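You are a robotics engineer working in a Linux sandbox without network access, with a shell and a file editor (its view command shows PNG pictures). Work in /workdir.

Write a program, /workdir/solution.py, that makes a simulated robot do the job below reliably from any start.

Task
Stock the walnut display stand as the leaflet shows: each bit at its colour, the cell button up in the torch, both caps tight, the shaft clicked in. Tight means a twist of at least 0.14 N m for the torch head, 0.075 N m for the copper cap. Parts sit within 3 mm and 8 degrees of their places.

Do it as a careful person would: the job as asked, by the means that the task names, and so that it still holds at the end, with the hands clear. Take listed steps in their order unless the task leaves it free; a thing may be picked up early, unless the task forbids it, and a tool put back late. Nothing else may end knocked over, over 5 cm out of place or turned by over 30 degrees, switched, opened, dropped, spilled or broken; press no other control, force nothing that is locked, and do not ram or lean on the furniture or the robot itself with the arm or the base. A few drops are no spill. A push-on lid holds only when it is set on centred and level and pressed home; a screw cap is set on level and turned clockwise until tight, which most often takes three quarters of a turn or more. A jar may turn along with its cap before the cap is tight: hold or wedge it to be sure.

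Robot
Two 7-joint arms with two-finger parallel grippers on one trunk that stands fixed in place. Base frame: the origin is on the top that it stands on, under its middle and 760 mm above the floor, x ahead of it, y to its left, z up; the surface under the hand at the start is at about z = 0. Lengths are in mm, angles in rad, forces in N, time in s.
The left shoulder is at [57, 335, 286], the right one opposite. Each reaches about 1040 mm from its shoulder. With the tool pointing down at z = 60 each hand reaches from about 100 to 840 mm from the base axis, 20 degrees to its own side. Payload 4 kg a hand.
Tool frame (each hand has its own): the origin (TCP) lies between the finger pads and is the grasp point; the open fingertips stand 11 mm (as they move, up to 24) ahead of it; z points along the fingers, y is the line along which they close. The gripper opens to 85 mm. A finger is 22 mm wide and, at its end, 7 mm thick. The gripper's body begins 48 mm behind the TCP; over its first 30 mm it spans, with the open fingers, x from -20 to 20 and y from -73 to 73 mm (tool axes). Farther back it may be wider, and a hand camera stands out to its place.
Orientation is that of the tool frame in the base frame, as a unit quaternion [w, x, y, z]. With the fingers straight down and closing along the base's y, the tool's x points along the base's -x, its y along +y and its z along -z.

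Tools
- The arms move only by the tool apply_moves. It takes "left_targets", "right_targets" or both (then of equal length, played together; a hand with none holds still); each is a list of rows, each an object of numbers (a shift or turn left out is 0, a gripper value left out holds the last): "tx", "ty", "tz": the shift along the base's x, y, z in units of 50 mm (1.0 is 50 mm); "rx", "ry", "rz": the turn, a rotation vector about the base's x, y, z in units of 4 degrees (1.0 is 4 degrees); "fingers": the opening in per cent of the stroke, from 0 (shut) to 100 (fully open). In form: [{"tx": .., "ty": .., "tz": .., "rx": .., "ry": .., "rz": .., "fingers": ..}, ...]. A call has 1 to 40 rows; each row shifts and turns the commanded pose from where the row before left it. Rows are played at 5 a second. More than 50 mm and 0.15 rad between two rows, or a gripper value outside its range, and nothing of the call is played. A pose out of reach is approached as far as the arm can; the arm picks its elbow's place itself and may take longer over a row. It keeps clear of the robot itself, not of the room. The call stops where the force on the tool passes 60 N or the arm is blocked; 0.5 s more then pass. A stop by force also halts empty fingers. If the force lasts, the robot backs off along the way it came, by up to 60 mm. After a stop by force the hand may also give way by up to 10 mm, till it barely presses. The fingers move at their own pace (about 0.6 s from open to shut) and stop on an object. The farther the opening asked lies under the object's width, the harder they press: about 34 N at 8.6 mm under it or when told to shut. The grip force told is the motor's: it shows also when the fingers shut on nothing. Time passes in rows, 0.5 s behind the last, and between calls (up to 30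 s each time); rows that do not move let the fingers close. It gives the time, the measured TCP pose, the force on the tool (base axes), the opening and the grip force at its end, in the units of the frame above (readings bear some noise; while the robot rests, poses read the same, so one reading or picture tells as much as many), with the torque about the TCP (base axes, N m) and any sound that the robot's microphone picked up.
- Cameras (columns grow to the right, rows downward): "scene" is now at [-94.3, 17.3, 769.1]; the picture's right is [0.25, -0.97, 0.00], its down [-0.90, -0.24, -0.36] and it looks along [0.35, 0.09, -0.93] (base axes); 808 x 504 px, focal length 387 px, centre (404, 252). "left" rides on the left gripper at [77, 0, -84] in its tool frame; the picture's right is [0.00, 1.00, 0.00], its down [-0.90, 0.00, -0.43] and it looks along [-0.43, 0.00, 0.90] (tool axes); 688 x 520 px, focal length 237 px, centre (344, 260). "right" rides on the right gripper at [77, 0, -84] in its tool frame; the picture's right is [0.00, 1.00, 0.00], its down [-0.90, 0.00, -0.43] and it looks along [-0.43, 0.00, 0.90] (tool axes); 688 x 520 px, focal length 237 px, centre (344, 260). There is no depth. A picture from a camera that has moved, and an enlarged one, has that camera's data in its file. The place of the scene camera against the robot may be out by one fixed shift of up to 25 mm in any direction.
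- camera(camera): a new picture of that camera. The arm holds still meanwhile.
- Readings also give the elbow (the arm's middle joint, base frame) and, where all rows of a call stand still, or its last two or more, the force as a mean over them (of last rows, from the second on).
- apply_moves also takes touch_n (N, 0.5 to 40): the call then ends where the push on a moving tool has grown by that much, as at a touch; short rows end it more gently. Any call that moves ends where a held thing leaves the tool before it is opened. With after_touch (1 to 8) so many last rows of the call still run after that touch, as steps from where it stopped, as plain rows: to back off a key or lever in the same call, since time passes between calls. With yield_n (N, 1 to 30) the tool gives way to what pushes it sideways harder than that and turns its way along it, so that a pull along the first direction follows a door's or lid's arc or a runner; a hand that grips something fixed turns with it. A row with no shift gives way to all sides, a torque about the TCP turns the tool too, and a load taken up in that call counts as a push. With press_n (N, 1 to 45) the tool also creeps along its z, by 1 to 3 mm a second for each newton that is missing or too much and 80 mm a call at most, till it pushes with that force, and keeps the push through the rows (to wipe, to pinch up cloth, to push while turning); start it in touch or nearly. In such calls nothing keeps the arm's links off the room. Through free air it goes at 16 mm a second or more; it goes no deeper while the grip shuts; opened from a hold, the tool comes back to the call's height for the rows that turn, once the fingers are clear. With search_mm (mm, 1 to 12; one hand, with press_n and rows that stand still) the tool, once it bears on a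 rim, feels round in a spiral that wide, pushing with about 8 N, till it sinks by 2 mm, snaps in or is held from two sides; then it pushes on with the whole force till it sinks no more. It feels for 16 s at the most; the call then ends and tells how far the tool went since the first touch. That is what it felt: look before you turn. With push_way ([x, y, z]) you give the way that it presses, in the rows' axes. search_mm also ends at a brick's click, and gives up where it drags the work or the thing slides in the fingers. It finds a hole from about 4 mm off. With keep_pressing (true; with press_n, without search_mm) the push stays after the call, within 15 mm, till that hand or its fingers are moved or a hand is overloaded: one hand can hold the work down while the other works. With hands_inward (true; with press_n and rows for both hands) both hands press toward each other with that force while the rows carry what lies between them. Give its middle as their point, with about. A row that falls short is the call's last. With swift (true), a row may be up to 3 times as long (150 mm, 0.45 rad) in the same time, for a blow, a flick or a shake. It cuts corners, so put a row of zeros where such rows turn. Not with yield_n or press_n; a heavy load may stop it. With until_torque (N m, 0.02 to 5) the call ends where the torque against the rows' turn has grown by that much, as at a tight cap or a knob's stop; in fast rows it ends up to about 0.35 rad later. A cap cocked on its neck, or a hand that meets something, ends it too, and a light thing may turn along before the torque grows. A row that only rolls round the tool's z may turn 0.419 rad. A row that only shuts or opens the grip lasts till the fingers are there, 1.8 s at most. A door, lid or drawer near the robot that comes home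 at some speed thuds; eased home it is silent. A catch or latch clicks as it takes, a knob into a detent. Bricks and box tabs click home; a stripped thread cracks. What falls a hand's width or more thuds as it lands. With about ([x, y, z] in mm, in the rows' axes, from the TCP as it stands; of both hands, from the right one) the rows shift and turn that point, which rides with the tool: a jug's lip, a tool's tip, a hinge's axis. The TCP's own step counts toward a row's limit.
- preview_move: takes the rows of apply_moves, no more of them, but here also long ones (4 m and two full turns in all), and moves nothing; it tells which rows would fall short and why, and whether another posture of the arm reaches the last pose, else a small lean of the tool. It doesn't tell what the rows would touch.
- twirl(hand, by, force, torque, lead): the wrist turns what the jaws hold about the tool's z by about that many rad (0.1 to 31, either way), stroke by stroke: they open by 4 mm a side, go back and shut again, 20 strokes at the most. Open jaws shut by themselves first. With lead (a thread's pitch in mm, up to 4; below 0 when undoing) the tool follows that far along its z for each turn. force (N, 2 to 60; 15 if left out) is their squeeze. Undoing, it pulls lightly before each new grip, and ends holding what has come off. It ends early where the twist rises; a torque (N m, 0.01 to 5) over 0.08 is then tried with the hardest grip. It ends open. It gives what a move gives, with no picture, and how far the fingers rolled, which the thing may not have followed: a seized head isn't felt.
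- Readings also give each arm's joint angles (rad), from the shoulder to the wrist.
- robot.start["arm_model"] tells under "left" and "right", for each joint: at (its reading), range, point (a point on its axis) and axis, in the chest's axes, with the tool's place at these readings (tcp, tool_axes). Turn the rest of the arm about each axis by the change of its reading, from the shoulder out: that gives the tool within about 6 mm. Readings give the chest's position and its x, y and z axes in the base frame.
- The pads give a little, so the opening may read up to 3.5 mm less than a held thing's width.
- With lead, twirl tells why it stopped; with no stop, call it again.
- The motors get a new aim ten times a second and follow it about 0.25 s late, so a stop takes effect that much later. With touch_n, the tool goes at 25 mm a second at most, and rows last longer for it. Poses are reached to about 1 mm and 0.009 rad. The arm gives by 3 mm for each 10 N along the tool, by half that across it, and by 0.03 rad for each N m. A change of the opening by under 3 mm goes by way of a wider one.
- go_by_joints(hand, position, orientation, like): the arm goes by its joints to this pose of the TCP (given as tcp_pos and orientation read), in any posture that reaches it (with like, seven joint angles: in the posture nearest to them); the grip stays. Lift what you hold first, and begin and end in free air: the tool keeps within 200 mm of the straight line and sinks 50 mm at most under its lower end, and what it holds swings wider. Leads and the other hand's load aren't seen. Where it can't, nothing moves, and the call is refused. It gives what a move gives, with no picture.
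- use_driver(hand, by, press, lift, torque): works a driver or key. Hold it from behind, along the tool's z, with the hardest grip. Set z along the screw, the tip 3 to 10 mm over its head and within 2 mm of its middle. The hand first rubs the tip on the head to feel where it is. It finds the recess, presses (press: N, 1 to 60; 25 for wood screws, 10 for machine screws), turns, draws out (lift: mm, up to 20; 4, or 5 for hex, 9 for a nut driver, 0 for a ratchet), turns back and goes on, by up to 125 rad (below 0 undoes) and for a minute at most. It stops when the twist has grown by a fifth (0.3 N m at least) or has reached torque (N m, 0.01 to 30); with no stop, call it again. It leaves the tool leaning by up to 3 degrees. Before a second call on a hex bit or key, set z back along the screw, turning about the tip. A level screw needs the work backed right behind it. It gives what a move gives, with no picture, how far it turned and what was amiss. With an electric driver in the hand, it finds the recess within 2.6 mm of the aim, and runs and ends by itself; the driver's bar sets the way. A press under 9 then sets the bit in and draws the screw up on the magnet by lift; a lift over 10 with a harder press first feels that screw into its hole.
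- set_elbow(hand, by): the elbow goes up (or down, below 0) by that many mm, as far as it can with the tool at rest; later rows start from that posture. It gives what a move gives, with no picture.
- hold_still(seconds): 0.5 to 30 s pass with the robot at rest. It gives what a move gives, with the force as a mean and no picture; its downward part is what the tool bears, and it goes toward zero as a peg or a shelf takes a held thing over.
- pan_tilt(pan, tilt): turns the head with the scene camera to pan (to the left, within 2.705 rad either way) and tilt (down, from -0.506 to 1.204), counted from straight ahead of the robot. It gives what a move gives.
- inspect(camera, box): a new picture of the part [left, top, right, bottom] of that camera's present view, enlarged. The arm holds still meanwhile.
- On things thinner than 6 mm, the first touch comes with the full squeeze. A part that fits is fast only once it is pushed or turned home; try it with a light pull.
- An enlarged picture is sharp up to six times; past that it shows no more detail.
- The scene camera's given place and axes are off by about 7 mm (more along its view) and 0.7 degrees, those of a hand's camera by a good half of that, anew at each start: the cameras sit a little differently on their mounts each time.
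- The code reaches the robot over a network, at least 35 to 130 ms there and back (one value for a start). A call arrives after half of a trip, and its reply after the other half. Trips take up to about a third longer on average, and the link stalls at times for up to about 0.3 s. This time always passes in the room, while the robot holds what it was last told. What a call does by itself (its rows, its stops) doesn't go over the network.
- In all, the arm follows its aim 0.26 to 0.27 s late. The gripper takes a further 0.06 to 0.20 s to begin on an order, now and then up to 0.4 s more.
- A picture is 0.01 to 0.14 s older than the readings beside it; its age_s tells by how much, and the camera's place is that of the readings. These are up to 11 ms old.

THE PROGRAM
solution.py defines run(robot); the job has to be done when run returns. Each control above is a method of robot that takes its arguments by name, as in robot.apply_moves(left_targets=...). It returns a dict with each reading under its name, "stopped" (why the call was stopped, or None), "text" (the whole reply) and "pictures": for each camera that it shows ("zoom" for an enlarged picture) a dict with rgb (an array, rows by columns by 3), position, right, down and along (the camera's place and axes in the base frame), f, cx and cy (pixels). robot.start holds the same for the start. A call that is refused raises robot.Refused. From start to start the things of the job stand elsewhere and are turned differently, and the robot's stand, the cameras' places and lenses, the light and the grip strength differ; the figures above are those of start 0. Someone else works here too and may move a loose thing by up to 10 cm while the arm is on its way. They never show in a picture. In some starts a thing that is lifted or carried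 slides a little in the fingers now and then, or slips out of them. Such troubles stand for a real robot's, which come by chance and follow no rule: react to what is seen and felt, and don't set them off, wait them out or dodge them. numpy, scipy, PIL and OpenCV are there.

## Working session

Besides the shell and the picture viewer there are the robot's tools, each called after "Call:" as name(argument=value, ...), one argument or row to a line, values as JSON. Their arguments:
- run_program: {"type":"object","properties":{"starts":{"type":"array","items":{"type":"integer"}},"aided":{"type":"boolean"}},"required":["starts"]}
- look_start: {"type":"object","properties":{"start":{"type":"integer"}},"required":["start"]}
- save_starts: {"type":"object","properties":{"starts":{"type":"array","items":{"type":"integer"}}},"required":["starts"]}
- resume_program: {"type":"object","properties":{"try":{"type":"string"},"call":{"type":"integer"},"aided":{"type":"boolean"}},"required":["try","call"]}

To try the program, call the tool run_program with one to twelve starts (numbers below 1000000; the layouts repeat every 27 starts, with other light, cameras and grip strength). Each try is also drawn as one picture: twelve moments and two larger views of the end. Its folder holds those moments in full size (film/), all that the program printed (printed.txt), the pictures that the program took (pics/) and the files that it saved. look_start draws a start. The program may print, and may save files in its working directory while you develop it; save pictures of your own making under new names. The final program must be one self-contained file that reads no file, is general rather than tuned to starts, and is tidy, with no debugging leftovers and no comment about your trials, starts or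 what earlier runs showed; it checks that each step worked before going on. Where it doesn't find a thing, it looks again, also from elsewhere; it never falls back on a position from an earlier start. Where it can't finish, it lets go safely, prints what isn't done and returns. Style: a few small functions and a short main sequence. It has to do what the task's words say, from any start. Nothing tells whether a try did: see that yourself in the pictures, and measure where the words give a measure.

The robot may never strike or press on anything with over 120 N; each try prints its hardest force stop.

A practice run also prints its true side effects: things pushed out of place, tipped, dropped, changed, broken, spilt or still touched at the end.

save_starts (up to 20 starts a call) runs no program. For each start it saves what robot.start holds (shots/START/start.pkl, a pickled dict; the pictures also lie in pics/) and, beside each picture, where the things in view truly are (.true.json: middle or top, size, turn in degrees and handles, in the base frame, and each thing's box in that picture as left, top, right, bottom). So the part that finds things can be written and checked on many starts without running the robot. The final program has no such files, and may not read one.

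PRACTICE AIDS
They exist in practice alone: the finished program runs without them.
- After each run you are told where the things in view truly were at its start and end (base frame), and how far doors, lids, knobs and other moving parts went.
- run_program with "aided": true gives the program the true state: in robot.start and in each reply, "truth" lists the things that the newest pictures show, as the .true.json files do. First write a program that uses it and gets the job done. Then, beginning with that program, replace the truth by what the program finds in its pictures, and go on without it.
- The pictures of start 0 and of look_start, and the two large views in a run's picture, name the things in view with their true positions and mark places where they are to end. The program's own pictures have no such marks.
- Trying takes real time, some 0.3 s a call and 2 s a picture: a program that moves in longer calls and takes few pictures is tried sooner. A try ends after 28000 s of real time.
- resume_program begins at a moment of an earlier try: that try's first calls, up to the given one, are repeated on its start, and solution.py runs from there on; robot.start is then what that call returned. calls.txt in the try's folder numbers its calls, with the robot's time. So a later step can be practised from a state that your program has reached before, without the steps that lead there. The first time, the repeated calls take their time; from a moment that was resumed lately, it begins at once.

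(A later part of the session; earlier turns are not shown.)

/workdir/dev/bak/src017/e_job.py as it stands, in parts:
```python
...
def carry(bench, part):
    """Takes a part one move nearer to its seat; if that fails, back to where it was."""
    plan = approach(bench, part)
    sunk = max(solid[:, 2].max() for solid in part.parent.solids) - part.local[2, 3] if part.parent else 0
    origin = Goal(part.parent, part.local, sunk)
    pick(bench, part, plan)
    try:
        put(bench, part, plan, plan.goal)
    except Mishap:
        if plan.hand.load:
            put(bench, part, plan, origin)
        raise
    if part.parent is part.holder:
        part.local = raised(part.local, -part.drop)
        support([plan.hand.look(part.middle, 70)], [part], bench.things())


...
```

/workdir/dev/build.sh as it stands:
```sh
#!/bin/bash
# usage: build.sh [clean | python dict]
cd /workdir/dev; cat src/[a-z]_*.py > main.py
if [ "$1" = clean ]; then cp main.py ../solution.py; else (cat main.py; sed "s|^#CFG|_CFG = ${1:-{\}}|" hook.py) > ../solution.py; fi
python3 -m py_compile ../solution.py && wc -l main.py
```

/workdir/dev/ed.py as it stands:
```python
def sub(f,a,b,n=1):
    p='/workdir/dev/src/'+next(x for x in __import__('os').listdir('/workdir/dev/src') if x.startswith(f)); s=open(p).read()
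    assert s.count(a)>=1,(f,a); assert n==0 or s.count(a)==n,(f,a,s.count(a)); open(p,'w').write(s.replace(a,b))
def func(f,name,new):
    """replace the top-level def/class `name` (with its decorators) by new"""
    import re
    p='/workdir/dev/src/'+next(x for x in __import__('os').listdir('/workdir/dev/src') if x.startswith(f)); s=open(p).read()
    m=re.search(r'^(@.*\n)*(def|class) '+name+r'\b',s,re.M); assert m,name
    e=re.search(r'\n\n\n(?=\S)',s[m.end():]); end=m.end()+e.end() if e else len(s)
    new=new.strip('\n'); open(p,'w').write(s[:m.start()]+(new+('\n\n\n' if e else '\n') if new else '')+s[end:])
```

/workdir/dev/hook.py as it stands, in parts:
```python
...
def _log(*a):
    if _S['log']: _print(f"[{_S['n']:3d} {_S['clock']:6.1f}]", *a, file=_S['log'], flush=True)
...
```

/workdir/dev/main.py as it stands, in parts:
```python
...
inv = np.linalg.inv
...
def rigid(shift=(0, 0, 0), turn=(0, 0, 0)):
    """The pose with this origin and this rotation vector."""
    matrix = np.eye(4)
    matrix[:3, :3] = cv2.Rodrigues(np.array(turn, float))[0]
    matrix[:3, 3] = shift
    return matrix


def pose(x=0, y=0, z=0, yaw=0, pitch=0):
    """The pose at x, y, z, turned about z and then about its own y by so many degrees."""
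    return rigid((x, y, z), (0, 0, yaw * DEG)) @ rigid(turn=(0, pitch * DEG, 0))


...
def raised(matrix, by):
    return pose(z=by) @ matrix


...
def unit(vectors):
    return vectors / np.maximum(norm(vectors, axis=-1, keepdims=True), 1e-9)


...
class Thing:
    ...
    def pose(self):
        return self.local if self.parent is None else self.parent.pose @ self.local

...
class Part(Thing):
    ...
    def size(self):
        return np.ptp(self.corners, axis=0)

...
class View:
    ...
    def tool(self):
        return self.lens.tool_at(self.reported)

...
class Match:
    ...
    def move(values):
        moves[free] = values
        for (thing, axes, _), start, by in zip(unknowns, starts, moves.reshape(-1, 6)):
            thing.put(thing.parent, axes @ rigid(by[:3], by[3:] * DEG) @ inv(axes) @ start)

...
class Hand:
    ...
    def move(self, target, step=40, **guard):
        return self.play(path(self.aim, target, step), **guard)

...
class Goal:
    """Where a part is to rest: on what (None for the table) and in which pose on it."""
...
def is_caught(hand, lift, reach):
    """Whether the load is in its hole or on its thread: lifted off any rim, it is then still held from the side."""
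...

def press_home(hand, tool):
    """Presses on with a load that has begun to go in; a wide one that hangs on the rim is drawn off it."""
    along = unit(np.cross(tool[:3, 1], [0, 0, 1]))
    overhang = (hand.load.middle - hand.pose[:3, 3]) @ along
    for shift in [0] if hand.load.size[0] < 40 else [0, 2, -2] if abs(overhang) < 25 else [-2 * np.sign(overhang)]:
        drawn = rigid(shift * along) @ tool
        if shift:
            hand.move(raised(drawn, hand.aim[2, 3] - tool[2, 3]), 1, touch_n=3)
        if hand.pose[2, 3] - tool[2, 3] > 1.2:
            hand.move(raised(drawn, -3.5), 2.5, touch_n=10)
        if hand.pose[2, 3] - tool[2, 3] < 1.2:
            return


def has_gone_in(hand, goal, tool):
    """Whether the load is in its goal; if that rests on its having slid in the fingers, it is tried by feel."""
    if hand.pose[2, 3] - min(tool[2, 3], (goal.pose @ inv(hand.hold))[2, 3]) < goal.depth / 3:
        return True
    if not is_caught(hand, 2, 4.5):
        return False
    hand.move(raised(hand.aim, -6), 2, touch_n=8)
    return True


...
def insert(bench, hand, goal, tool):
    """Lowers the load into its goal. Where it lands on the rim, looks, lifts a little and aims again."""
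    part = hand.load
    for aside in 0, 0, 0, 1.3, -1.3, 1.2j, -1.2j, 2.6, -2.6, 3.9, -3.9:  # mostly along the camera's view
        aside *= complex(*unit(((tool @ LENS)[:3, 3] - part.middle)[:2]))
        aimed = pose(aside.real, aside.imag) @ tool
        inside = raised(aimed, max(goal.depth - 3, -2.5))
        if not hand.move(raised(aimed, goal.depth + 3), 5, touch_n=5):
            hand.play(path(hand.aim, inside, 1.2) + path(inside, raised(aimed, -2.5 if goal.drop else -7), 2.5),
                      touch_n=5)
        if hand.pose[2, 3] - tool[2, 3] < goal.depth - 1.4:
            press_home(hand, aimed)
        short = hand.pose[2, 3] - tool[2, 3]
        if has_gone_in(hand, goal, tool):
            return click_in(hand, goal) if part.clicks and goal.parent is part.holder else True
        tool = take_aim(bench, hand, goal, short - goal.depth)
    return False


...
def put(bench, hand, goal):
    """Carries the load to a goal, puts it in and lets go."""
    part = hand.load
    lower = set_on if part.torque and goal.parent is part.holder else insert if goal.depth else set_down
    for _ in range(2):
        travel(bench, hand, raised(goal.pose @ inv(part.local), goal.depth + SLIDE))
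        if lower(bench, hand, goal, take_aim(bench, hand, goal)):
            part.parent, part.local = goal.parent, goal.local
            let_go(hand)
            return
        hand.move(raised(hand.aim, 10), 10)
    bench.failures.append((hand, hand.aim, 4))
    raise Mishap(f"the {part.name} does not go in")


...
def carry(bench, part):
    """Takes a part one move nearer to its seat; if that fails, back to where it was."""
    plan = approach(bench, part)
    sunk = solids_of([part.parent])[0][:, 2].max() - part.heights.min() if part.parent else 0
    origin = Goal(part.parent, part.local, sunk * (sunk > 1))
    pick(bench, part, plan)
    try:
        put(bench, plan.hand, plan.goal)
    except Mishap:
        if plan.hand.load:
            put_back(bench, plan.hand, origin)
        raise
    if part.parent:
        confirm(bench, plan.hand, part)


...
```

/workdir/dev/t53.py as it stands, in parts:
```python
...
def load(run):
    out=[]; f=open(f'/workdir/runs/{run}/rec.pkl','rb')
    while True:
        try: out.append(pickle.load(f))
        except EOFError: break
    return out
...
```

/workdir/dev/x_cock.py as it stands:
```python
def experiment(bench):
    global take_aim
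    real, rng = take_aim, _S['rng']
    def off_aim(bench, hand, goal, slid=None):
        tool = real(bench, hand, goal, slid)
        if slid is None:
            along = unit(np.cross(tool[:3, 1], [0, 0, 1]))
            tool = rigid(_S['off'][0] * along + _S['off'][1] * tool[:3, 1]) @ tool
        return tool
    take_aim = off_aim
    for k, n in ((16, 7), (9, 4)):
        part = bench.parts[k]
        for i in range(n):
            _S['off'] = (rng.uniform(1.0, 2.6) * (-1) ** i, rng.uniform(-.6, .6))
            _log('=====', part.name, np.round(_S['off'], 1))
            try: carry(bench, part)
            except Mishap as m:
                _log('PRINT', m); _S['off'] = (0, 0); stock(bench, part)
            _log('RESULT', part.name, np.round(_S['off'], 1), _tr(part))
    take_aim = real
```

```bash
cd /workdir/dev; python3 - <<'E'
from ed import *
func('e','press_home','''
def press_home(hand, goal, tool, floor):
    """Presses on with a slender load; tells whether it is in, by feel if the tool stays high above its floor."""
    if 1.2 < hand.pose[2, 3] - tool[2, 3] < goal.depth - 1.4:
        hand.move(raised(tool, -3.5), 2.5, touch_n=10)
    if hand.pose[2, 3] - floor < goal.depth / 3:
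        return True
    if not is_caught(hand, 2, 4.5):
        return False
    hand.move(raised(hand.aim, -6), 2, touch_n=8)
    return True
''')
func('e','has_gone_in','''
def press_flat(hand, _goal, tool, floor):
    """The same for a wide load, which may tip on the rim: it is slid to either end of its hole between pushes."""
    along, met = unit(np.cross(tool[:3, 1], [0, 0, 1])), []
    overhang = (hand.load.middle - hand.pose[:3, 3]) @ along
    for shift in np.sign(overhang) * np.array([0, -4, 4, -4]):
        if shift:
            hand.move(raised(hand.aim, 1.5))
            met.append(hand.move(rigid(shift * along) @ raised(tool, hand.aim[2, 3] - tool[2, 3]), 1, touch_n=3))
        if hand.pose[2, 3] - floor > 1.2:
            hand.move(raised(hand.aim, floor - 4 - hand.aim[2, 3]), 2.5, touch_n=8)
        if hand.pose[2, 3] - floor < 1.2 and (met or abs(overhang) < 25):
            return True
    return all(met[1:])
''')
sub('e','''        if hand.pose[2, 3] - tool[2, 3] < goal.depth - 1.4:
            press_home(hand, aimed)
        short = hand.pose[2, 3] - tool[2, 3]
        if has_gone_in(hand, goal, tool):
''','''        short = hand.pose[2, 3] - tool[2, 3]
        floor = min(tool[2, 3], (goal.pose @ inv(hand.hold))[2, 3])   # whether the load has slid or not
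        if press(hand, goal, aimed, floor):
''')
sub('e','''    part = hand.load
    for aside in 0, 0, 0''','''    part = hand.load
    press = press_flat if part.size[0] > 40 else press_home
    for aside in 0, 0, 0''')
sub('e','insert if goal.depth else set_down','insert if goal.depth > 1 else set_down')
sub('e','Goal(part.parent, part.local, sunk * (sunk > 1))','Goal(part.parent, part.local, sunk)')
E
sed -i 's/((16, 7), (9, 4))/((16, 8), (9, 8))/; s/rng.uniform(1.0, 2.6)/rng.uniform(0.9, 2.2)/' x_cock.py
python3 - <<'E'
p='/workdir/dev/x_cock.py'; s=open(p).read()
s=s.replace("            _log('====='","            if k == 9 and i: part.offsets = ((0,), (40,), (-21,), (48,))[i // 2]\n            _log('====='")
open(p,'w').write(s)
E
./build.sh "{'maxbad':10,'only':[],'exp':'x_cock.py'}"; cat > cock.sh <<'E'
for d in ../runs/$1_start*; do echo == $d; grep "RESULT\|insert\|PRINT\|=====\|Error" $d/log.txt | sed -E 's/^\[ *([0-9]+) +[0-9.]+\] /\1 /; s/ [0-9.]+s$//; s/=====.*//; s/insert [a-z ]+ (True|False) off \[.* ([-0-9.]+) *\]/\1 \2/; s/ depth 6//; s/ +/ /g; s/ yaw.*//' | awk '{printf "%s; ", $0} /RESULT/{print ""}' | sed -E 's/[0-9]+ RESULT//; s/TRUE off//' | cut -c1-200; done
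E
```

```text
2128 main.py
```

Call:
run_program(
  starts=[186,135,158,164],
  aided=true,
)

```text
start 186: the program ran to its end; ended at 558 s after 383 calls; force stops 0; side effects: none; picture: runs/030_start186/film.png
truly, at the start (base frame, mm): walnut display stand middle [158.0, 90.0, 16.0], turned 73.0 degrees; torch barrel middle [284.0, 15.0, 36.0], turned -66.0 degrees; driver handle middle [440.0, 373.0, 39.0], turned -177.0 degrees; copper capsule middle [219.0, -201.0, 31.0], turned -90.0 degrees; pocket pen middle [265.0, -177.0, 65.0], turned -90.0 degrees; mini pry bar middle [285.0, -205.0, 55.0], turned -90.0 degrees; purple cell middle [359.0, -157.0, 33.0], turned 81.0 degrees; bit rail middle [160.0, 325.0, 27.0], turned -90.0 degrees; long red bit middle [201.0, 325.0, 30.0], turned -90.0 degrees; long orange bit middle [239.0, 283.0, 30.0], turned -90.0 degrees; long yellow bit middle [239.0, 367.0, 30.0], turned -90.0 degrees; long green bit middle [201.0, 367.0, 30.0], turned -90.0 degrees; long blue bit middle [239.0, 325.0, 30.0], turned -90.0 degrees; long white bit middle [201.0, 283.0, 30.0], turned -90.0 degrees; brass compass middle [167.0, -121.0, 28.0], turned -90.0 degrees; brass token middle [165.0, -192.0, 23.0], turned -90.0 degrees
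truly, at the end (base frame, mm): walnut display stand middle [158.0, 90.0, 16.0], turned 73.0 degrees; torch barrel middle [284.0, 15.0, 36.0], turned -66.0 degrees; driver handle middle [440.0, 373.0, 39.0], turned -177.0 degrees; copper capsule middle [219.0, -201.0, 31.0], turned -90.0 degrees; pocket pen middle [265.0, -177.0, 65.0], turned -90.0 degrees; mini pry bar middle [285.0, -205.0, 55.0], turned -90.0 degrees; purple cell middle [359.0, -157.0, 33.0], turned 81.0 degrees; bit rail middle [168.0, 30.0, 34.0], turned 73.0 degrees; long red bit middle [201.0, 325.0, 30.0], turned -90.0 degrees; long orange bit middle [239.0, 283.0, 30.0], turned -90.0 degrees; long yellow bit middle [239.0, 367.0, 30.0], turned -90.0 degrees; long green bit middle [201.0, 367.0, 30.0], turned -90.0 degrees; long blue bit middle [239.0, 325.0, 30.0], turned -90.0 degrees; long white bit middle [201.0, 283.0, 30.0], turned -90.0 degrees; brass compass middle [198.0, 128.0, 35.0], turned 73.0 degrees; brass token middle [165.0, -192.0, 23.0], turned -90.0 degrees

start 135: the program ran to its end; ended at 470 s after 361 calls; force stops 0; side effects: none; picture: runs/030_start135/film.png
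truly, at the start (base frame, mm): walnut display stand middle [248.0, 17.0, 16.0], turned -93.0 degrees; torch barrel middle [329.0, -155.0, 41.0], turned -90.0 degrees; driver handle middle [313.0, 297.0, 44.0], turned -80.0 degrees; copper capsule middle [247.0, -290.0, 26.0], turned 109.0 degrees; pocket pen middle [315.0, -227.0, 65.0], turned -90.0 degrees; mini pry bar middle [335.0, -255.0, 55.0], turned -90.0 degrees; purple cell middle [477.0, -236.0, 33.0], turned 121.0 degrees; bit rail middle [198.0, 244.0, 27.0], turned -80.0 degrees; long red bit middle [238.0, 251.0, 30.0], turned -80.0 degrees; long orange bit middle [283.0, 217.0, 30.0], turned -80.0 degrees; long yellow bit middle [268.0, 299.0, 30.0], turned -80.0 degrees; long green bit middle [231.0, 293.0, 30.0], turned -80.0 degrees; long blue bit middle [275.0, 258.0, 30.0], turned -80.0 degrees; long white bit middle [245.0, 210.0, 30.0], turned -80.0 degrees; brass compass middle [217.0, -171.0, 28.0], turned -90.0 degrees; brass token middle [215.0, -242.0, 23.0], turned -90.0 degrees
truly, at the end (base frame, mm): walnut display stand middle [248.0, 17.0, 16.0], turned -93.0 degrees; torch barrel middle [329.0, -155.0, 41.0], turned -90.0 degrees; driver handle middle [313.0, 297.0, 44.0], turned -80.0 degrees; copper capsule middle [247.0, -290.0, 26.0], turned 109.0 degrees; mini pry bar middle [335.0, -255.0, 55.0], turned -90.0 degrees; bit rail middle [224.0, 72.0, 34.0], turned -93.0 degrees; long red bit middle [238.0, 251.0, 30.0], turned -80.0 degrees; long orange bit middle [283.0, 217.0, 30.0], turned -80.0 degrees; long yellow bit middle [268.0, 299.0, 30.0], turned -80.0 degrees; long green bit middle [231.0, 293.0, 30.0], turned -80.0 degrees; long blue bit middle [275.0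, 258.0, 30.0], turned -80.0 degrees; long white bit middle [245.0, 210.0, 30.0], turned -80.0 degrees; brass compass middle [218.0, -30.0, 35.0], turned -92.0 degrees; brass token middle [215.0, -242.0, 23.0], turned -90.0 degrees; torch head middle [273.0, -159.0, 34.0], turned -90.0 degrees; extension shaft middle [324.0, 236.0, 36.0], turned -80.0 degrees

start 158: the program ran to its end; ended at 514 s after 381 calls; force stops 0; side effects: none; picture: runs/030_start158/film.png
truly, at the start (base frame, mm): walnut display stand middle [190.0, -13.0, 16.0], turned 68.0 degrees; torch barrel middle [329.0, -205.0, 41.0], turned -90.0 degrees; driver handle middle [333.0, 257.0, 44.0], turned -90.0 degrees; copper capsule middle [269.0, -301.0, 31.0], turned -90.0 degrees; pocket pen middle [315.0, -277.0, 65.0], turned -90.0 degrees; mini pry bar middle [335.0, -305.0, 55.0], turned -90.0 degrees; purple cell middle [368.0, -236.0, 33.0], turned 95.0 degrees; bit rail middle [210.0, 225.0, 27.0], turned -90.0 degrees; long red bit middle [251.0, 225.0, 30.0], turned -90.0 degrees; long orange bit middle [289.0, 183.0, 30.0], turned -90.0 degrees; long yellow bit middle [289.0, 267.0, 30.0], turned -90.0 degrees; long green bit middle [251.0, 267.0, 30.0], turned -90.0 degrees; long blue bit middle [289.0, 225.0, 30.0], turned -90.0 degrees; long white bit middle [251.0, 183.0, 30.0], turned -90.0 degrees; brass compass middle [217.0, -221.0, 28.0], turned -90.0 degrees; brass token middle [215.0, -292.0, 23.0], turned -90.0 degrees
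truly, at the end (base frame, mm): walnut display stand middle [190.0, -13.0, 16.0], turned 68.0 degrees; torch barrel middle [329.0, -205.0, 41.0], turned -90.0 degrees; driver handle middle [333.0, 257.0, 44.0], turned -90.0 degrees; copper capsule middle [269.0, -301.0, 31.0], turned -90.0 degrees; pocket pen middle [315.0, -277.0, 65.0], turned -90.0 degrees; mini pry bar middle [335.0, -305.0, 55.0], turned -90.0 degrees; purple cell middle [368.0, -236.0, 33.0], turned 95.0 degrees; bit rail middle [195.0, -73.0, 34.0], turned 68.0 degrees; long red bit middle [251.0, 225.0, 30.0], turned -90.0 degrees; long orange bit middle [289.0, 183.0, 30.0], turned -90.0 degrees; long yellow bit middle [289.0, 267.0, 30.0], turned -90.0 degrees; long green bit middle [251.0, 267.0, 30.0], turned -90.0 degrees; long blue bit middle [289.0, 225.0, 30.0], turned -90.0 degrees; long white bit middle [251.0, 183.0, 30.0], turned -90.0 degrees; brass compass middle [234.0, 21.0, 35.0], turned 71.0 degrees; brass token middle [215.0, -292.0, 23.0], turned -90.0 degrees

start 164: the program ran to its end; ended at 510 s after 401 calls; force stops 0; side effects: none; picture: runs/030_start164/film.png
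truly, at the start (base frame, mm): walnut display stand middle [211.0, 44.0, 16.0], turned -51.0 degrees; torch barrel middle [329.0, -155.0, 41.0], turned -90.0 degrees; driver handle middle [397.0, 307.0, 39.0], turned 92.0 degrees; copper capsule middle [467.0, -270.0, 26.0], turned 179.0 degrees; pocket pen middle [315.0, -227.0, 65.0], turned -90.0 degrees; mini pry bar middle [335.0, -255.0, 55.0], turned -90.0 degrees; purple cell middle [471.0, -192.0, 33.0], turned -8.0 degrees; bit rail middle [210.0, 275.0, 27.0], turned -90.0 degrees; long red bit middle [251.0, 275.0, 30.0], turned -90.0 degrees; long orange bit middle [289.0, 233.0, 30.0], turned -90.0 degrees; long yellow bit middle [289.0, 317.0, 30.0], turned -90.0 degrees; long green bit middle [251.0, 317.0, 30.0], turned -90.0 degrees; long blue bit middle [289.0, 275.0, 30.0], turned -90.0 degrees; long white bit middle [251.0, 233.0, 30.0], turned -90.0 degrees; brass compass middle [217.0, -171.0, 28.0], turned -90.0 degrees; brass token middle [215.0, -242.0, 23.0], turned -90.0 degrees
truly, at the end (base frame, mm): walnut display stand middle [211.0, 44.0, 16.0], turned -51.0 degrees; torch barrel middle [329.0, -155.0, 41.0], turned -90.0 degrees; driver handle middle [397.0, 307.0, 39.0], turned 92.0 degrees; pocket pen middle [315.0, -227.0, 65.0], turned -90.0 degrees; mini pry bar middle [335.0, -255.0, 55.0], turned -90.0 degrees; bit rail middle [156.0, 68.0, 34.0], turned -51.0 degrees; long red bit middle [251.0, 275.0, 30.0], turned -90.0 degrees; long orange bit middle [289.0, 233.0, 30.0], turned -90.0 degrees; long yellow bit middle [289.0, 317.0, 30.0], turned -90.0 degrees; long green bit middle [251.0, 317.0, 30.0], turned -90.0 degrees; long blue bit middle [289.0, 275.0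, 30.0], turned -90.0 degrees; long white bit middle [251.0, 233.0, 30.0], turned -90.0 degrees; brass compass middle [220.0, -11.0, 35.0], turned -47.0 degrees; brass token middle [215.0, -242.0, 23.0], turned -90.0 degrees; torch head middle [273.0, -159.0, 34.0], turned -90.0 degrees; extension shaft middle [333.0, 245.0, 36.0], turned -90.0 degrees
```

```bash
cd /workdir/dev; bash cock.sh 030
```

```text
== ../runs/030_start135
51 ; 65 True -0.21;  compass [ 1.5 -0.4]  [ 0.71 0.32 -0.5 ] tilt 0; 
68 ; 81 True -0.2;  compass [-1.4 0.3]  [ 0.28 0.19 -0.5 ] tilt 0; 
84 ; 101 True -0.03;  compass [1.8 0. ]  [ 0.27 -0. -0.5 ] tilt 0; 
104 ; 117 True 0.42;  compass [-1.9 -0.5]  [ 0.14 0.38 -0.5 ] tilt 0; 
120 ; 134 True 0.25;  compass [1. 0.6]  [ 0.12 0.63 -0.5 ] tilt 0; 
137 ; 163 True 0.54;  compass [-1.6 -0.3]  [ 0.46 0.12 -0.5 ] tilt 0; 
166 ; 186 True 0.06;  compass [1.9 0.2]  [ 0.59 0.32 -0.5 ] tilt 0; 
189 ; 202 True 0.19;  compass [-0.9 0.4]  [ 0.06 0.21 -0.5 ] tilt 0; 
205 ; 219 True 0.29;  bit rail [1.9 0. ]  [ 0.23 -0.38 0. ] tilt 0; 
222 ; 236 True 0.17;  bit rail [-1.4 -0.4]  [ 0.98 -0.14 0. ] tilt 0; 
239 ; 255 True 0.06;  bit rail [ 1.3 -0.3]  [ 0.14 -0.29 0. ] tilt 0; 
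258 ; 274 True 0.15;  bit rail [-1.9 -0.5]  [ 0.6 -0.39 0. ] tilt 0; 
277 ; 290 True -0.55;  bit rail [ 1. -0.5]  [ 0.61 -0.17 0. ] tilt 0; 
293 ; 313 True -0.77;  bit rail [-1.8 -0.3]  [ 0.57 -0.38 0. ] tilt 0; 
316 ; 339 True 0.55;  bit rail [1.8 0.6]  [ 0.7 -0.58 0. ] tilt 0; 
342 ; 358 True 0.21;  bit rail [-2.2 -0.3]  [ 0.39 -0.57 0. ] tilt 0; 
361 ; 
== ../runs/030_start158
47 ; 61 True 0.45;  compass [1.2 0. ]  [-0.16 -0.17 -0.5 ] tilt 0; 
64 ; 81 True -0.14;  compass [-1.8 0.5]  [-0.29 0.66 -0.5 ] tilt 0; 
84 ; 101 True 0.27;  compass [1.5 0.3]  [-0.39 0.56 -0.5 ] tilt 0; 
104 ; 134 True -0.01;  compass [-1.2 -0.4]  [-0.62 1.18 -0.5 ] tilt 0; 
137 ; 157 True -0.35;  compass [1.1 0.3]  [-0.12 1.13 -0.5 ] tilt 0; 
160 ; 180 True -0.47;  compass [-2.2 0.2]  [-0.2 0.72 -0.5 ] tilt 0; 
183 ; 203 True -0.13;  compass [ 1.1 -0.4]  [ 0.93 0.63 -0.5 ] tilt 0; 
206 ; 223 True 0.21;  compass [-2.1 -0.5]  [ 0.43 -0.18 -0.5 ] tilt 0; 
226 ; 243 True 0.77;  bit rail [ 1.5 -0.3]  [ 0.66 -0.37 0. ] tilt 0; 
246 ; 266 True -0.05;  bit rail [-1.1 0.1]  [-0.14 0.24 0. ] tilt 0; 
269 ; 286 True -0.09;  bit rail [1.1 0.6]  [-0.31 0.55 0. ] tilt 0; 
289 ; 304 True 0.43;  bit rail [-2. -0.]  [-0.24 0.62 0. ] tilt 0; 
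307 ; 320 True 0.03;  bit rail [1.1 0.3]  [-0.34 1.03 0. ] tilt 0; 
323 ; 336 True -0.07;  bit rail [-0.9 0. ]  [-0.53 0.91 0. ] tilt 0; 
339 ; 359 True 0.88;  bit rail [ 2.1 -0.4]  [ 0.56 0.69 -3. ] tilt 3; 
362 ; 378 True 0.11;  bit rail [-1. 0.]  [-0.35 0.6 0. ] tilt 0; 
381 ; 
== ../runs/030_start164
57 ; 75 True -0.11;  compass [ 1.9 -0.6]  [ 0.84 -0.05 -0.5 ] tilt 0; 
78 ; 101 True -0.04;  compass [-2. -0.2]  [ 0.36 -0. -0.5 ] tilt 0; 
104 ; 118 True 0.04;  compass [ 1.6 -0.3]  [ 0.35 -0.17 -0.5 ] tilt 0; 
121 ; 134 True -0.09;  compass [-1.1 0.4]  [ 0.34 -0.01 -0.5 ] tilt 0; 
137 ; 150 True 0.3;  compass [ 0.9 -0.1]  [-0.2 0.05 -0.5 ] tilt 0; 
153 ; 166 True 0.42;  compass [-1.4 0. ]  [ 0.68 -0.08 -0.5 ] tilt 0; 
169 ; 192 True 0.19;  compass [ 2.1 -0. ]  [ 0.57 0.07 -0.5 ] tilt 0; 
195 ; 222 True -0.22;  compass [-2.1 -0.6]  [ 0.65 -0.47 -0.5 ] tilt 0; 
225 ; 240 True 0.02;  bit rail [2. 0.1]  [ 0.82 -0.03 0. ] tilt 0; 
243 ; 262 True 0.36;  bit rail [-1.4 -0.2]  [-0.17 -0.6 0. ] tilt 0; 
265 ; 284 True 0.19;  bit rail [1.1 0.4]  [ 0.87 -0.04 0. ] tilt 0; 
287 ; 305 True 0.13;  bit rail [-0.9 -0. ]  [-0.33 -0.32 0. ] tilt 0; 
308 ; 323 True 0.08;  bit rail [0.9 0.1]  [1.04 0.07 0. ] tilt 0; 
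326 ; 341 True -0.63;  bit rail [-1. 0.1]  [0.3 0.05 0. ] tilt 0; 
344 ; 362 True 0.13;  bit rail [1.4 0.2]  [-0.12 0.44 0. ] tilt 0; 
365 ; 383 True -0.04;  bit rail [-1.1 0.3]  [-0.27 -0.28 0. ] tilt 0; 
386 ; 
== ../runs/030_start186
62 ; 83 True -0.18;  compass [2.1 0.1]  [ 0.66 -0.42 -0.5 ] tilt 0; 
86 ; 106 True -0.39;  compass [-1.6 -0.5]  [ 0.28 0.22 -0.5 ] tilt 0; 
109 ; 122 True -0.69;  compass [1.8 0.1]  [-0.09 -0.05 -0.5 ] tilt 0; 
125 ; 145 True -0.32;  compass [-1.4 0.4]  [ 0.78 -0.47 -0.5 ] tilt 0; 
148 ; 161 True -0.12;  compass [ 1.2 -0.4]  [ 0.05 0.29 -0.5 ] tilt 0; 
164 ; 184 True -0.01;  compass [-2. 0.]  [-0.18 -0.39 -0.5 ] tilt 0; 
187 ; 200 True -0.08;  compass [ 1.6 -0.5]  [-0.39 0.29 -0.5 ] tilt 0; 
203 ; 223 True 0.11;  compass [-1.6 0.2]  [-0.39 0.15 -0.5 ] tilt 0; 
226 ; 249 True -0.06;  bit rail [ 1.7 -0.1]  [0.63 0.38 0. ] tilt 0; 
252 ; 265 True 0.33;  bit rail [-1.4 -0.5]  [ 0.03 -0.23 0. ] tilt 0; 
268 ; 287 True 0.05;  bit rail [1.3 0.1]  [ 0.66 -0.02 0. ] tilt 0; 
290 ; 307 True 1.;  bit rail [-1.9 0.2]  [0.81 0.12 0. ] tilt 0; 
310 ; 323 True 0.18;  bit rail [1.1 0.2]  [0.16 0.56 0. ] tilt 0; 
326 ; 340 True -0.06;  bit rail [-1.2 0.6]  [-0.15 0.3 0. ] tilt 0; 
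343 ; 359 True 0.53;  bit rail [ 1.5 -0.1]  [0.84 0.38 0. ] tilt 0; 
362 ; 378 True -0.07;  bit rail [-1.6 0.5]  [0.41 0.25 0. ] tilt 0; 
381 ; 
```

```bash
cd /workdir/dev; W=170 ./lg 030_start158 341 362 | grep -v "slide\|support"
```

```text
[341 469.0] plan_move bit rail left cost 3.6 pick(212.6,-28.6,60.2 y67.8 t180.0) put(212.9,-28.7,60.2 y67.9 t180.0) span 20.0 to stand drop 0
[342 470.8] l 2 [213.5,-29.1,130.0] F [-0.7,0.4,-0.4] o 49.5 j7 0.2 
[345 474.1] l 12 {'touch_n': 6} [212.0,-28.3,73.8] F [0.8,-0.6,0.8] o 29.3 j7 0.1 
[346 475.3] l 3 {'touch_n': 4} [212.1,-28.9,59.5] F [-0.2,0.1,-0.4] o 29.3 j7 0.1 
[347 476.3] l 1 [212.4,-28.7,60.1] F [1.3,0.0,0.8] o 20.2 j7 0.1 
[348 477.5] l 3 [212.5,-29.7,80.2] F [-0.6,0.3,0.6] o 20.2 j7 0.1 
[349 478.5] l 2 [213.2,-29.9,99.5] F [0.2,-0.6,-0.2] o 20.2 j7 0.2 
[350 478.5] fit_roll fit_load bit rail 0.67 moved [0.1 0.02 0.22] [ 0.07 -0.13 -0. ]
[350 478.5] take_aim (213.0,-28.3,59.8 y67.9 t179.9)
[351 480.7] l 7 {'touch_n': 5} [214.4,-26.5,68.0] F [-0.8,-0.1,-1.5] o 20.2 j7 0.1 
[352 482.0] l 9 {'touch_n': 5} [215.0,-26.4,66.5] F [-0.3,-0.6,1.0] o 20.2 j7 0.1 @ 4: TOUCH
[353 483.3] l 5 {'touch_n': 8} [214.9,-26.4,66.5] F [-0.4,0.4,0.9] o 20.2 j7 0.1 @ 3: TOUCH
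[354 484.1] l 1 [214.8,-26.1,67.7] F [-0.7,-1.2,0.7] o 20.2 j7 0.1 
[355 485.5] l 4 {'touch_n': 3} [215.7,-22.8,67.3] F [0.1,0.3,0.4] o 20.2 j7 0.1 
[356 486.8] l 5 {'touch_n': 8} [216.1,-22.9,66.1] F [-1.1,0.3,0.2] o 20.2 j7 0.1 @ 4: TOUCH
[357 487.6] l 1 [215.9,-23.0,68.0] F [-0.4,0.1,-0.5] o 20.2 j7 0.1 
[358 489.8] l 8 {'touch_n': 3} [212.2,-30.2,67.8] F [0.0,0.4,0.6] o 20.2 j7 0.1 
[359 491.4] l 5 {'touch_n': 8} [212.3,-29.9,60.7] F [-0.1,0.1,2.5] o 20.2 j7 0.1 @ 5: TOUCH
[359 491.4] insert bit rail True off [-1.88 -3.47 0.88] depth 6
[360 492.4] l 1 [212.2,-30.0,60.7] F [0.3,-0.1,-0.5] o 30.2 j7 0.1 
[361 494.0] l 5 [212.6,-30.1,131.5] F [-0.5,0.0,0.2] o 30.2 j7 0.2 
[362 494.0] refit bit rail 0.42 (194.6,-74.3,26.0 y68.2 t0.0) TRUE off [ 0.56 0.69 -3. ] tilt 3 yaw 68.0
[362 494.0] RESULT bit rail [ 2.1 -0.4] TRUE off [ 0.56 0.69 -3. ] tilt 3 yaw 68.0
[362 494.0] ===== bit rail [-1. 0.]
```

```bash
cd /workdir/dev; python3 - <<'E'
from ed import *
sub('e','''        if hand.pose[2, 3] - floor < 1.2 and (met or abs(overhang) < 25):
''','''        if hand.pose[2, 3] - floor < 1.2 and (abs(overhang) < 25 or shift * overhang < 0):  # a far end is not felt
''')
E
./build.sh clean; awk 'length>120' main.py | head; python3 -m pyflakes main.py 2>&1 | head; sed -n '/^def is_caught/,/^def let_go/p' src/e_job.py; sed -n '/^def colours/,$p' src/b_vision.py
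```

```text
2128 main.py
python3.13: No module named pyflakes
def is_caught(hand, lift, reach):
    """Whether the load is in its hole or on its thread: lifted off any rim, it is then still held from the side."""
    lifted = raised(hand.aim, lift)
    hand.move(lifted)
    held = hand.move(lifted @ pose(y=reach), reach / 3, touch_n=3)
    hand.move(lifted)
    return bool(held)


def press_home(hand, goal, tool, floor):
    """Presses on with a slender load; tells whether it is in, by feel if the tool stays high above its floor."""
    if 1.2 < hand.pose[2, 3] - tool[2, 3] < goal.depth - 1.4:
        hand.move(raised(tool, -3.5), 2.5, touch_n=10)
    if hand.pose[2, 3] - floor < goal.depth / 3:
        return True
    if not is_caught(hand, 2, 4.5):
        return False
    hand.move(raised(hand.aim, -6), 2, touch_n=8)
    return True


def press_flat(hand, _goal, tool, floor):
    """The same for a wide load, which may tip on the rim: it is slid to either end of its hole between pushes."""
    along, met = unit(np.cross(tool[:3, 1], [0, 0, 1])), []
    overhang = (hand.load.middle - hand.pose[:3, 3]) @ along
    for shift in np.sign(overhang) * np.array([0, -4, 4, -4]):
        if shift:
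            hand.move(raised(hand.aim, 1.5))
            met.append(hand.move(rigid(shift * along) @ raised(tool, hand.aim[2, 3] - tool[2, 3]), 1, touch_n=3))
        if hand.pose[2, 3] - floor > 1.2:
            hand.move(raised(hand.aim, floor - 4 - hand.aim[2, 3]), 2.5, touch_n=8)
        if hand.pose[2, 3] - floor < 1.2 and (abs(overhang) < 25 or shift * overhang < 0):  # a far end is not felt
            return True
    return all(met[1:])


def click_in(hand, goal):
    hand.move(raised(hand.aim, -8 - goal.depth), 2.5, touch_n=22)
    return "snap" in hand.heard or "click" in hand.heard


def insert(bench, hand, goal, tool):
    """Lowers the load into its goal. Where it lands on the rim, looks, lifts a little and aims again."""
    part = hand.load
    press = press_flat if part.size[0] > 40 else press_home
    for aside in 0, 0, 0, 1.3, -1.3, 1.2j, -1.2j, 2.6, -2.6, 3.9, -3.9:  # mostly along the camera's view
        aside *= complex(*unit(((tool @ LENS)[:3, 3] - part.middle)[:2]))
        aimed = pose(aside.real, aside.imag) @ tool
        inside = raised(aimed, max(goal.depth - 3, -2.5))
        if not hand.move(raised(aimed, goal.depth + 3), 5, touch_n=5):
            hand.play(path(hand.aim, inside, 1.2) + path(inside, raised(aimed, -2.5 if goal.drop else -7), 2.5),
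                      touch_n=5)
        short = hand.pose[2, 3] - tool[2, 3]
        floor = min(tool[2, 3], (goal.pose @ inv(hand.hold))[2, 3])   # whether the load has slid or not
        if press(hand, goal, aimed, floor):
            return click_in(hand, goal) if part.clicks and goal.parent is part.holder else True
        tool = take_aim(bench, hand, goal, short - goal.depth)
    return False


def set_on(bench, hand, goal, tool):
    """Lowers a cap on its neck. Where it lands on the rim, rubs it lightly round till the thread catches."""
    turns = np.arange(32)
    spiral = np.minimum(1 + turns / 8, 4.5) * np.exp(0.9j * turns)
    for attempt in range(4):
        hand.move(raised(tool, goal.depth + 3), 5, touch_n=5) or hand.move(raised(tool, -7), 1.2, touch_n=4)
        short = hand.pose[2, 3] - tool[2, 3]
        if attempt:
            pressed = raised(hand.aim, -1.2)
            hand.play([pose(spot.real, spot.imag) @ pressed for spot in spiral] + [pressed])
        if is_caught(hand, 5.5, 6):
            return bool(hand.move(raised(tool, -7), 2, touch_n=4))
        tool = take_aim(bench, hand, goal, short - goal.depth)
    return False


def set_down(_bench, hand, goal, tool):
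    """Lowers the load till it touches the table."""
    lowest = raised(tool, min((goal.pose @ inv(hand.hold) - tool)[2, 3], 0) - 7)
    hand.move(raised(tool, 3), 5, touch_n=5) or hand.move(lowest, 1.5, touch_n=5)
    return hand.pose[2, 3] - tool[2, 3] < 5


def let_go(hand):
def colours(view):
    """Hue in degrees, saturation and value of each pixel; dark pixels count as pale."""
    return cv2.cvtColor((view.rgb * view.lens.gains + 30).astype(np.float32) / 255, cv2.COLOR_RGB2HSV)


def likeness(view, colour):
    """How much each pixel is of a colour, from 0 to 1."""
    hue, leeway, least = colour
    hues, saturations, _ = cv2.split(colours(view))
    off = (hues - hue + 180) % 360 - 180
    return np.exp(-(off / leeway) ** 4) * np.clip((saturations - least) / 0.12 + 0.5, 0, 1)


def novelty(view, earlier=None, gone=()):
    """How much each pixel differs from an earlier picture, from 0 to 1.

    Without one, and where it shows solids that are gone, a pixel is compared with those round it.
    """
    before = cv2.medianBlur(view.rgb.astype(np.uint8), 81).astype(np.float32)
    if earlier:
        kept = ~view.mask(gone, 4)
        before[kept] = earlier.sample(earlier.rgb, earlier.project(view.spots(15)))[kept]
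    now, before = np.sqrt(view.rgb + 15), np.sqrt(before + 15)
    step = now - np.clip(now, cv2.erode(before, None), cv2.dilate(before, None))
    grey = step.mean(2, keepdims=True)
    size = norm(grey + 2 * (step - grey), axis=2)
    return size ** 2 / (size ** 2 + 1)


def cue(view, marks, ignored):
    """A view with layers for outlines: whether a pixel counts, whether it may be the part's, its colour."""
    valid = np.pad(~view.mask(view.robot() + ignored, 2)[1:-1, 1:-1], 1)
    root = np.sqrt(cv2.GaussianBlur(view.rgb, (0, 0), view.focal / 900) + 15)
    tones = 2 * root - root.mean(2, keepdims=True)
    return view, np.dstack([valid, marks * valid]).astype(np.float32), tones


def without_long_patches(view, marks, part):
    """Clears the patches that are much longer than the part can look."""
    _, patches, stats, _ = cv2.connectedComponentsWithStats((marks > 0.3).astype(np.uint8), connectivity=4)
    too_long = np.hypot(*stats[:, 2:4].T) > 2.2 * norm(part.size) * view.focal / view.eye[2, 3]
    return marks * (1 - cv2.dilate((too_long[patches] & (patches > 0)).astype(np.uint8), None))


def marked_spots(cues, part):
    """Points over the table at which the cues meet in a patch of about the part's width, best first."""
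    points = np.stack(np.meshgrid(range(20, 660, 4), range(-596, 600, 4), range(3, 60, 8), indexing="ij"), -1)
    total, blur = 0, np.median(part.size) / 4
    for view, layers, _ in cues:
        sharp, broad = (cv2.GaussianBlur(layers, (0, 0), sigma) for sigma in (blur, 3 * blur + 3))
        sharp[..., 1] -= sharp[..., 0] * broad[..., 1] / (broad[..., 0] + 0.01)
        total = total + view.sample(sharp, view.project(points))
    merit = total[..., 1] / (total[..., 0] + 1)
    while merit.max() > 0.05:
        spot = points[np.unravel_index(merit.argmax(), merit.shape)]
        merit[norm(points - spot, axis=3) < 15 + part.size.max() / 2] = 0
        yield spot


@functools.lru_cache(None)
def outlines(part):
    """300 directions round a part and, as seen from each, 40 points on its outline with their normals."""
    heights, angles = np.linspace(-0.997, 0.997, 300), 2.39996 * np.arange(300)
    towards = np.c_[np.sqrt(1 - heights ** 2)[:, None] * np.c_[np.cos(angles), np.sin(angles)], heights]
    solids, table = [solid - part.centre for solid in part.solids], []
    for toward in towards:
        points, directions = dotted(np.vstack([prism_edges(solid, 1e4 * toward) for solid in solids]), 0.5)
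        normals = unit(np.cross(directions, toward))
        points, normals, plane = np.vstack([points, points]), np.vstack([normals, -normals]), null_space([toward])
        beside = np.insert((points + 0.4 * normals) @ plane, 2, 1, axis=1)
        outside = np.all([(beside @ ConvexHull(solid @ plane).equations.T).max(1) > 0.2 for solid in solids], 0)
        weights = np.cumsum(outside * np.tile(norm(np.cross(directions, toward), axis=1), 2))
        chosen = np.searchsorted(weights, (np.arange(40) + 0.5) / 40 * weights[-1])
        table.append([points[chosen], normals[chosen]])
    return towards, np.array(table)


def outline_scores(cues, part, turns, middles, width):
    """For many poses of a part: how well the marks end, and the colours change, across its outline."""
    towards, table = outlines(part)
    total, count = 0, 40
    for view, layers, tones in cues:
        toward = np.einsum("ni,nij->nj", view.eye[:3, 3] - middles, turns)
        points, normals = np.moveaxis(table[(toward @ towards.T).argmax(1)] @ turns[:, None].swapaxes(2, 3), 1, 0)
        across = max(width, 1.2 * view.eye[2, 3] / view.focal)
        inner, outer = (view.project(middles[:, None] + points + by * normals)
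                        for by in (-min(across, part.size.min() / 2), across))
        step = np.sum((view.sample(tones, inner) - view.sample(tones, outer)) ** 2, axis=2)
        inner, outer = view.sample(layers, inner), view.sample(layers, outer)
        valid = inner[..., 0] * outer[..., 0]
        total = total + np.sum(valid * (inner[..., 1] - outer[..., 1] + 0.6 * step / (step + 6)), axis=1)
        count = count + valid.sum(1)
    return total / count


def outline_fits(cues, part, spot, others):
    """Poses near a spot in which the part's outline fits the cues, with their scores, the best first.

    Swarms of poses on the foot, on the head and lying in eight directions each breed their best.
    Ten swarms rest flat on the table or a board; ten more may lean.
    """
    random = np.random.default_rng(0)
    boards = board_solids(others)
    cues = [(view, *layers) for view, *layers in cues if view.shows(spot)]
    rests = [(0, 0), (0, 180), *((yaw, 90) for yaw in range(0, 360, 45))]
    angles = np.c_[np.repeat(rests * 2, 48, axis=0), random.uniform(0, 360, 960)]
    leans, middles = np.arange(960) >= 480, np.tile(spot, (960, 1))
    for spread in np.geomspace(1, 0.03, 16):
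        play = np.c_[14 + 90 * (angles[:, 1] % 180 == 0), 14 * leans, leans + 20]
        angles = angles + random.normal(0, spread, (960, 3)) * play
        turns = Rotation.from_euler("ZYZ", angles, degrees=True).as_matrix()
        middles = middles + np.einsum("nij,nj->ni", turns, random.normal(0, spread * (3 + part.size / 6), (960, 3)))
        lowest = middles[:, 2] + (turns[:, 2] @ (part.corners - part.centre).T).min(1)
        middles[:, 2] += np.where(leans, np.clip(lowest, 0, 45), floor_under(middles, boards)) - lowest
        scores = outline_scores(cues, part, turns, middles, 7 * np.sqrt(spread)) * (1 - 0.1 * leans)
        best = np.argsort(-scores.reshape(20, 48))[:, :6] + 48 * np.arange(20)[:, None]
        angles, middles = angles[np.repeat(best, 8)], middles[np.repeat(best, 8)]
    poses = [rigid(middle, turn) @ rigid(-part.centre)
             for middle, turn in zip(middles[::48], Rotation.from_matrix(turns[best[:, 0]]).as_rotvec())]
    return sorted(zip(scores[best[:, 0]], poses), key=lambda fit: -fit[0])


def floor_under(points, solids):
    """The height of the table, or of the highest of the solids, at points."""
    return np.max([block[-1] * (distances(points, block)[0] == 0) for block in footprints(solids)], 0, initial=0)


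def nearness(part, point):
    """1 where a part got lost, and a little less far from there."""
    return 1 if part.last is None else 1 - min(norm((point - part.last)[:2]), 600) / 3000


def sightings(cues, part, others):
    """The middles of up to three places where the part may be, the likeliest first."""
    fits = [outline_fits(cues, part, spot, others)[0] for spot in itertools.islice(marked_spots(cues, part), 12)]
    fits = [(score, apply(where, part.centre)) for score, where in fits]
    fits = sorted(((score * nearness(part, middle), middle) for score, middle in fits), key=lambda fit: -fit[0])
    places = []
    for score, middle in fits:
        if score > 0.7 * fits[0][0] and all(norm(middle - place) > 25 for place in places):
            places.append(middle)
    return places[:3]


def examine(cues, views, part, spot, others):
    """Fits the part near a spot of which there are enlarged views; gives how sure that is, from 0 to 1."""
    parts = solids_of(thing for thing in others if isinstance(thing, Part))
    fits = outline_fits(cues + [cue(view, 0, parts) for view in views], part, spot, others)
    guesses = []
    for score, where in fits:
        if score > 0.8 * fits[0][0] and all(where[:3, 2] @ guess[:3, 2] < 0.99 for guess in guesses):
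            guesses.append(where)
    flipped = guesses[0] @ part.lookalike(180, 0)
    homes = [on.pose @ at for on, at in part.places(others) if norm(apply(on.pose @ at, part.centre) - spot) < 35]
    score = fit_freely(views, part, others, [*guesses[:4], flipped, *homes])
    return (score + outline_scores(cues, part, part.pose[None, :3, :3], part.middle[None], 1.2)[0]) / 2


def fit_freely(views, part, others, guesses):
    """Gives the part that pose near the guesses which explains most edges; gives its support."""
    def fit(guess, reaches, floor):
        part.put(None, guess)
        axes = part.pose @ rigid(part.centre)
        adjust([(view, part) for view in views], [(part, axes, (2, 2, 2, 4, 4, 8))], others, reaches)
        total, count = tally(views, [part], others)
        sunk = max(floor - part.heights.min() - 1.5, 0)
        return total - (0.3 + 0.04 * sunk) * count, part.pose, floor

    fits = []
    for guess, roll in itertools.product(guesses, {24: (0,), 6: (0, 20, 40), 2: (0, 90, 180, 270)}[part.faces]):
        guess = guess @ part.lookalike(0, roll)
        corners = apply(guess, part.corners)
        floor = min(corners[:, 2].min(), floor_under(corners, board_solids(others)).max())
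        fits.append(fit(guess, (2, 1.2), max(floor, 0)))
    fits = [fit(where, (1.2, 0.8), floor) for _, where, floor in sorted(fits, key=lambda fit: -fit[0])[:3]]
    part.local = max(fits, key=lambda fit: fit[0])[1]
    return support(views, [part], others)


def bare(view, things):
    """The pixels that show known things, or the plain table that they stand on."""
    root = np.sqrt(view.rgb + 15)
    root = cv2.GaussianBlur(root, (0, 0), 1) - cv2.GaussianBlur(root, (0, 0), 6)
    steep = norm(np.dstack(np.gradient(root, axis=(0, 1))), axis=2) > 0.13
    known = view.mask(solids_of(things), 4)
    _, patches = cv2.connectedComponents(known | 1 - cv2.dilate(steep.astype(np.uint8), None), connectivity=4)
    return np.isin(patches, patches[known])


def map_clutter(views, things, screen):
    """How high unknown things may be: space is free where the views see through it to bare table."""
    heights = np.arange(3, 130, 6)
    points = (GROUND[:, :, None] + np.outer(heights, [0, 0, 1])).reshape(-1, 3)
    free = seen = 0
    for view in views:
        pixels = view.project(points)
        shown = ~view.covers(view.mask(view.robot() + screen, 4), pixels)
        free, seen = free + (shown & view.covers(bare(view, things), pixels)), seen + shown
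    taken = (free <= seen / 4).reshape(*GROUND.shape[:2], -1)
    taken[(GROUND[..., 0] > 570) | (np.abs(GROUND[..., 1]) > 560)] = True   # too far off to tell glass from air
    return grey_opening(6 * np.cumprod(taken, axis=2).sum(2), 2)


def needle_turn(view, compass):
    """By how many degrees the compass is turned from its supposed pose, if its needle shows that clearly."""
    points = np.vstack([ring(radius, 72) for radius in range(2, 11)])
    red, green, _ = view.sample(view.rgb, view.project(apply(compass.pose, level(points, 16.5)))).T
    halves = [points[half] @ [1, 1j] for half in (green < 0.55 * red, red < 0.45 * np.median(red))]
    if not all(15 < len(half) < 150 for half in halves):
        return 0
    turn = np.angle((halves[0].mean() - halves[1].mean()) * np.exp(-1j * NEEDLE * DEG)) / DEG
    return turn if abs(turn) > 5 else 0


def side_colour(view, part):
    """The colour of the side of a part's first solid that faces the camera, as a point in a plane."""
    centre = apply(part.pose, part.solids[0].mean(0))
    toward = unit((view.eye[:3, 3] - centre) * [1, 1, 0])
    return spot_colour(view, centre + toward * part.size[1] / 2 + np.outer(np.arange(-6, 3), [0, 0, 1]))


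def dot_colour(view, rail, x):
    """The same for the bright dot beside one of the rail's holes."""
    points = apply(rail.pose, level(np.mgrid[-7:8, -2:3].reshape(2, -1).T, 16, x, -6))
    return spot_colour(view, points[np.argsort(-view.sample(view.rgb, view.project(points)).max(1))[:15]])


def spot_colour(view, points):
    hue, saturation, _ = view.sample(colours(view), view.project(points)).T
    tint = np.minimum(saturation / 0.3, 1) * np.exp(1j * hue * DEG)
    return np.median(tint.real) + 1j * np.median(tint.imag)
```

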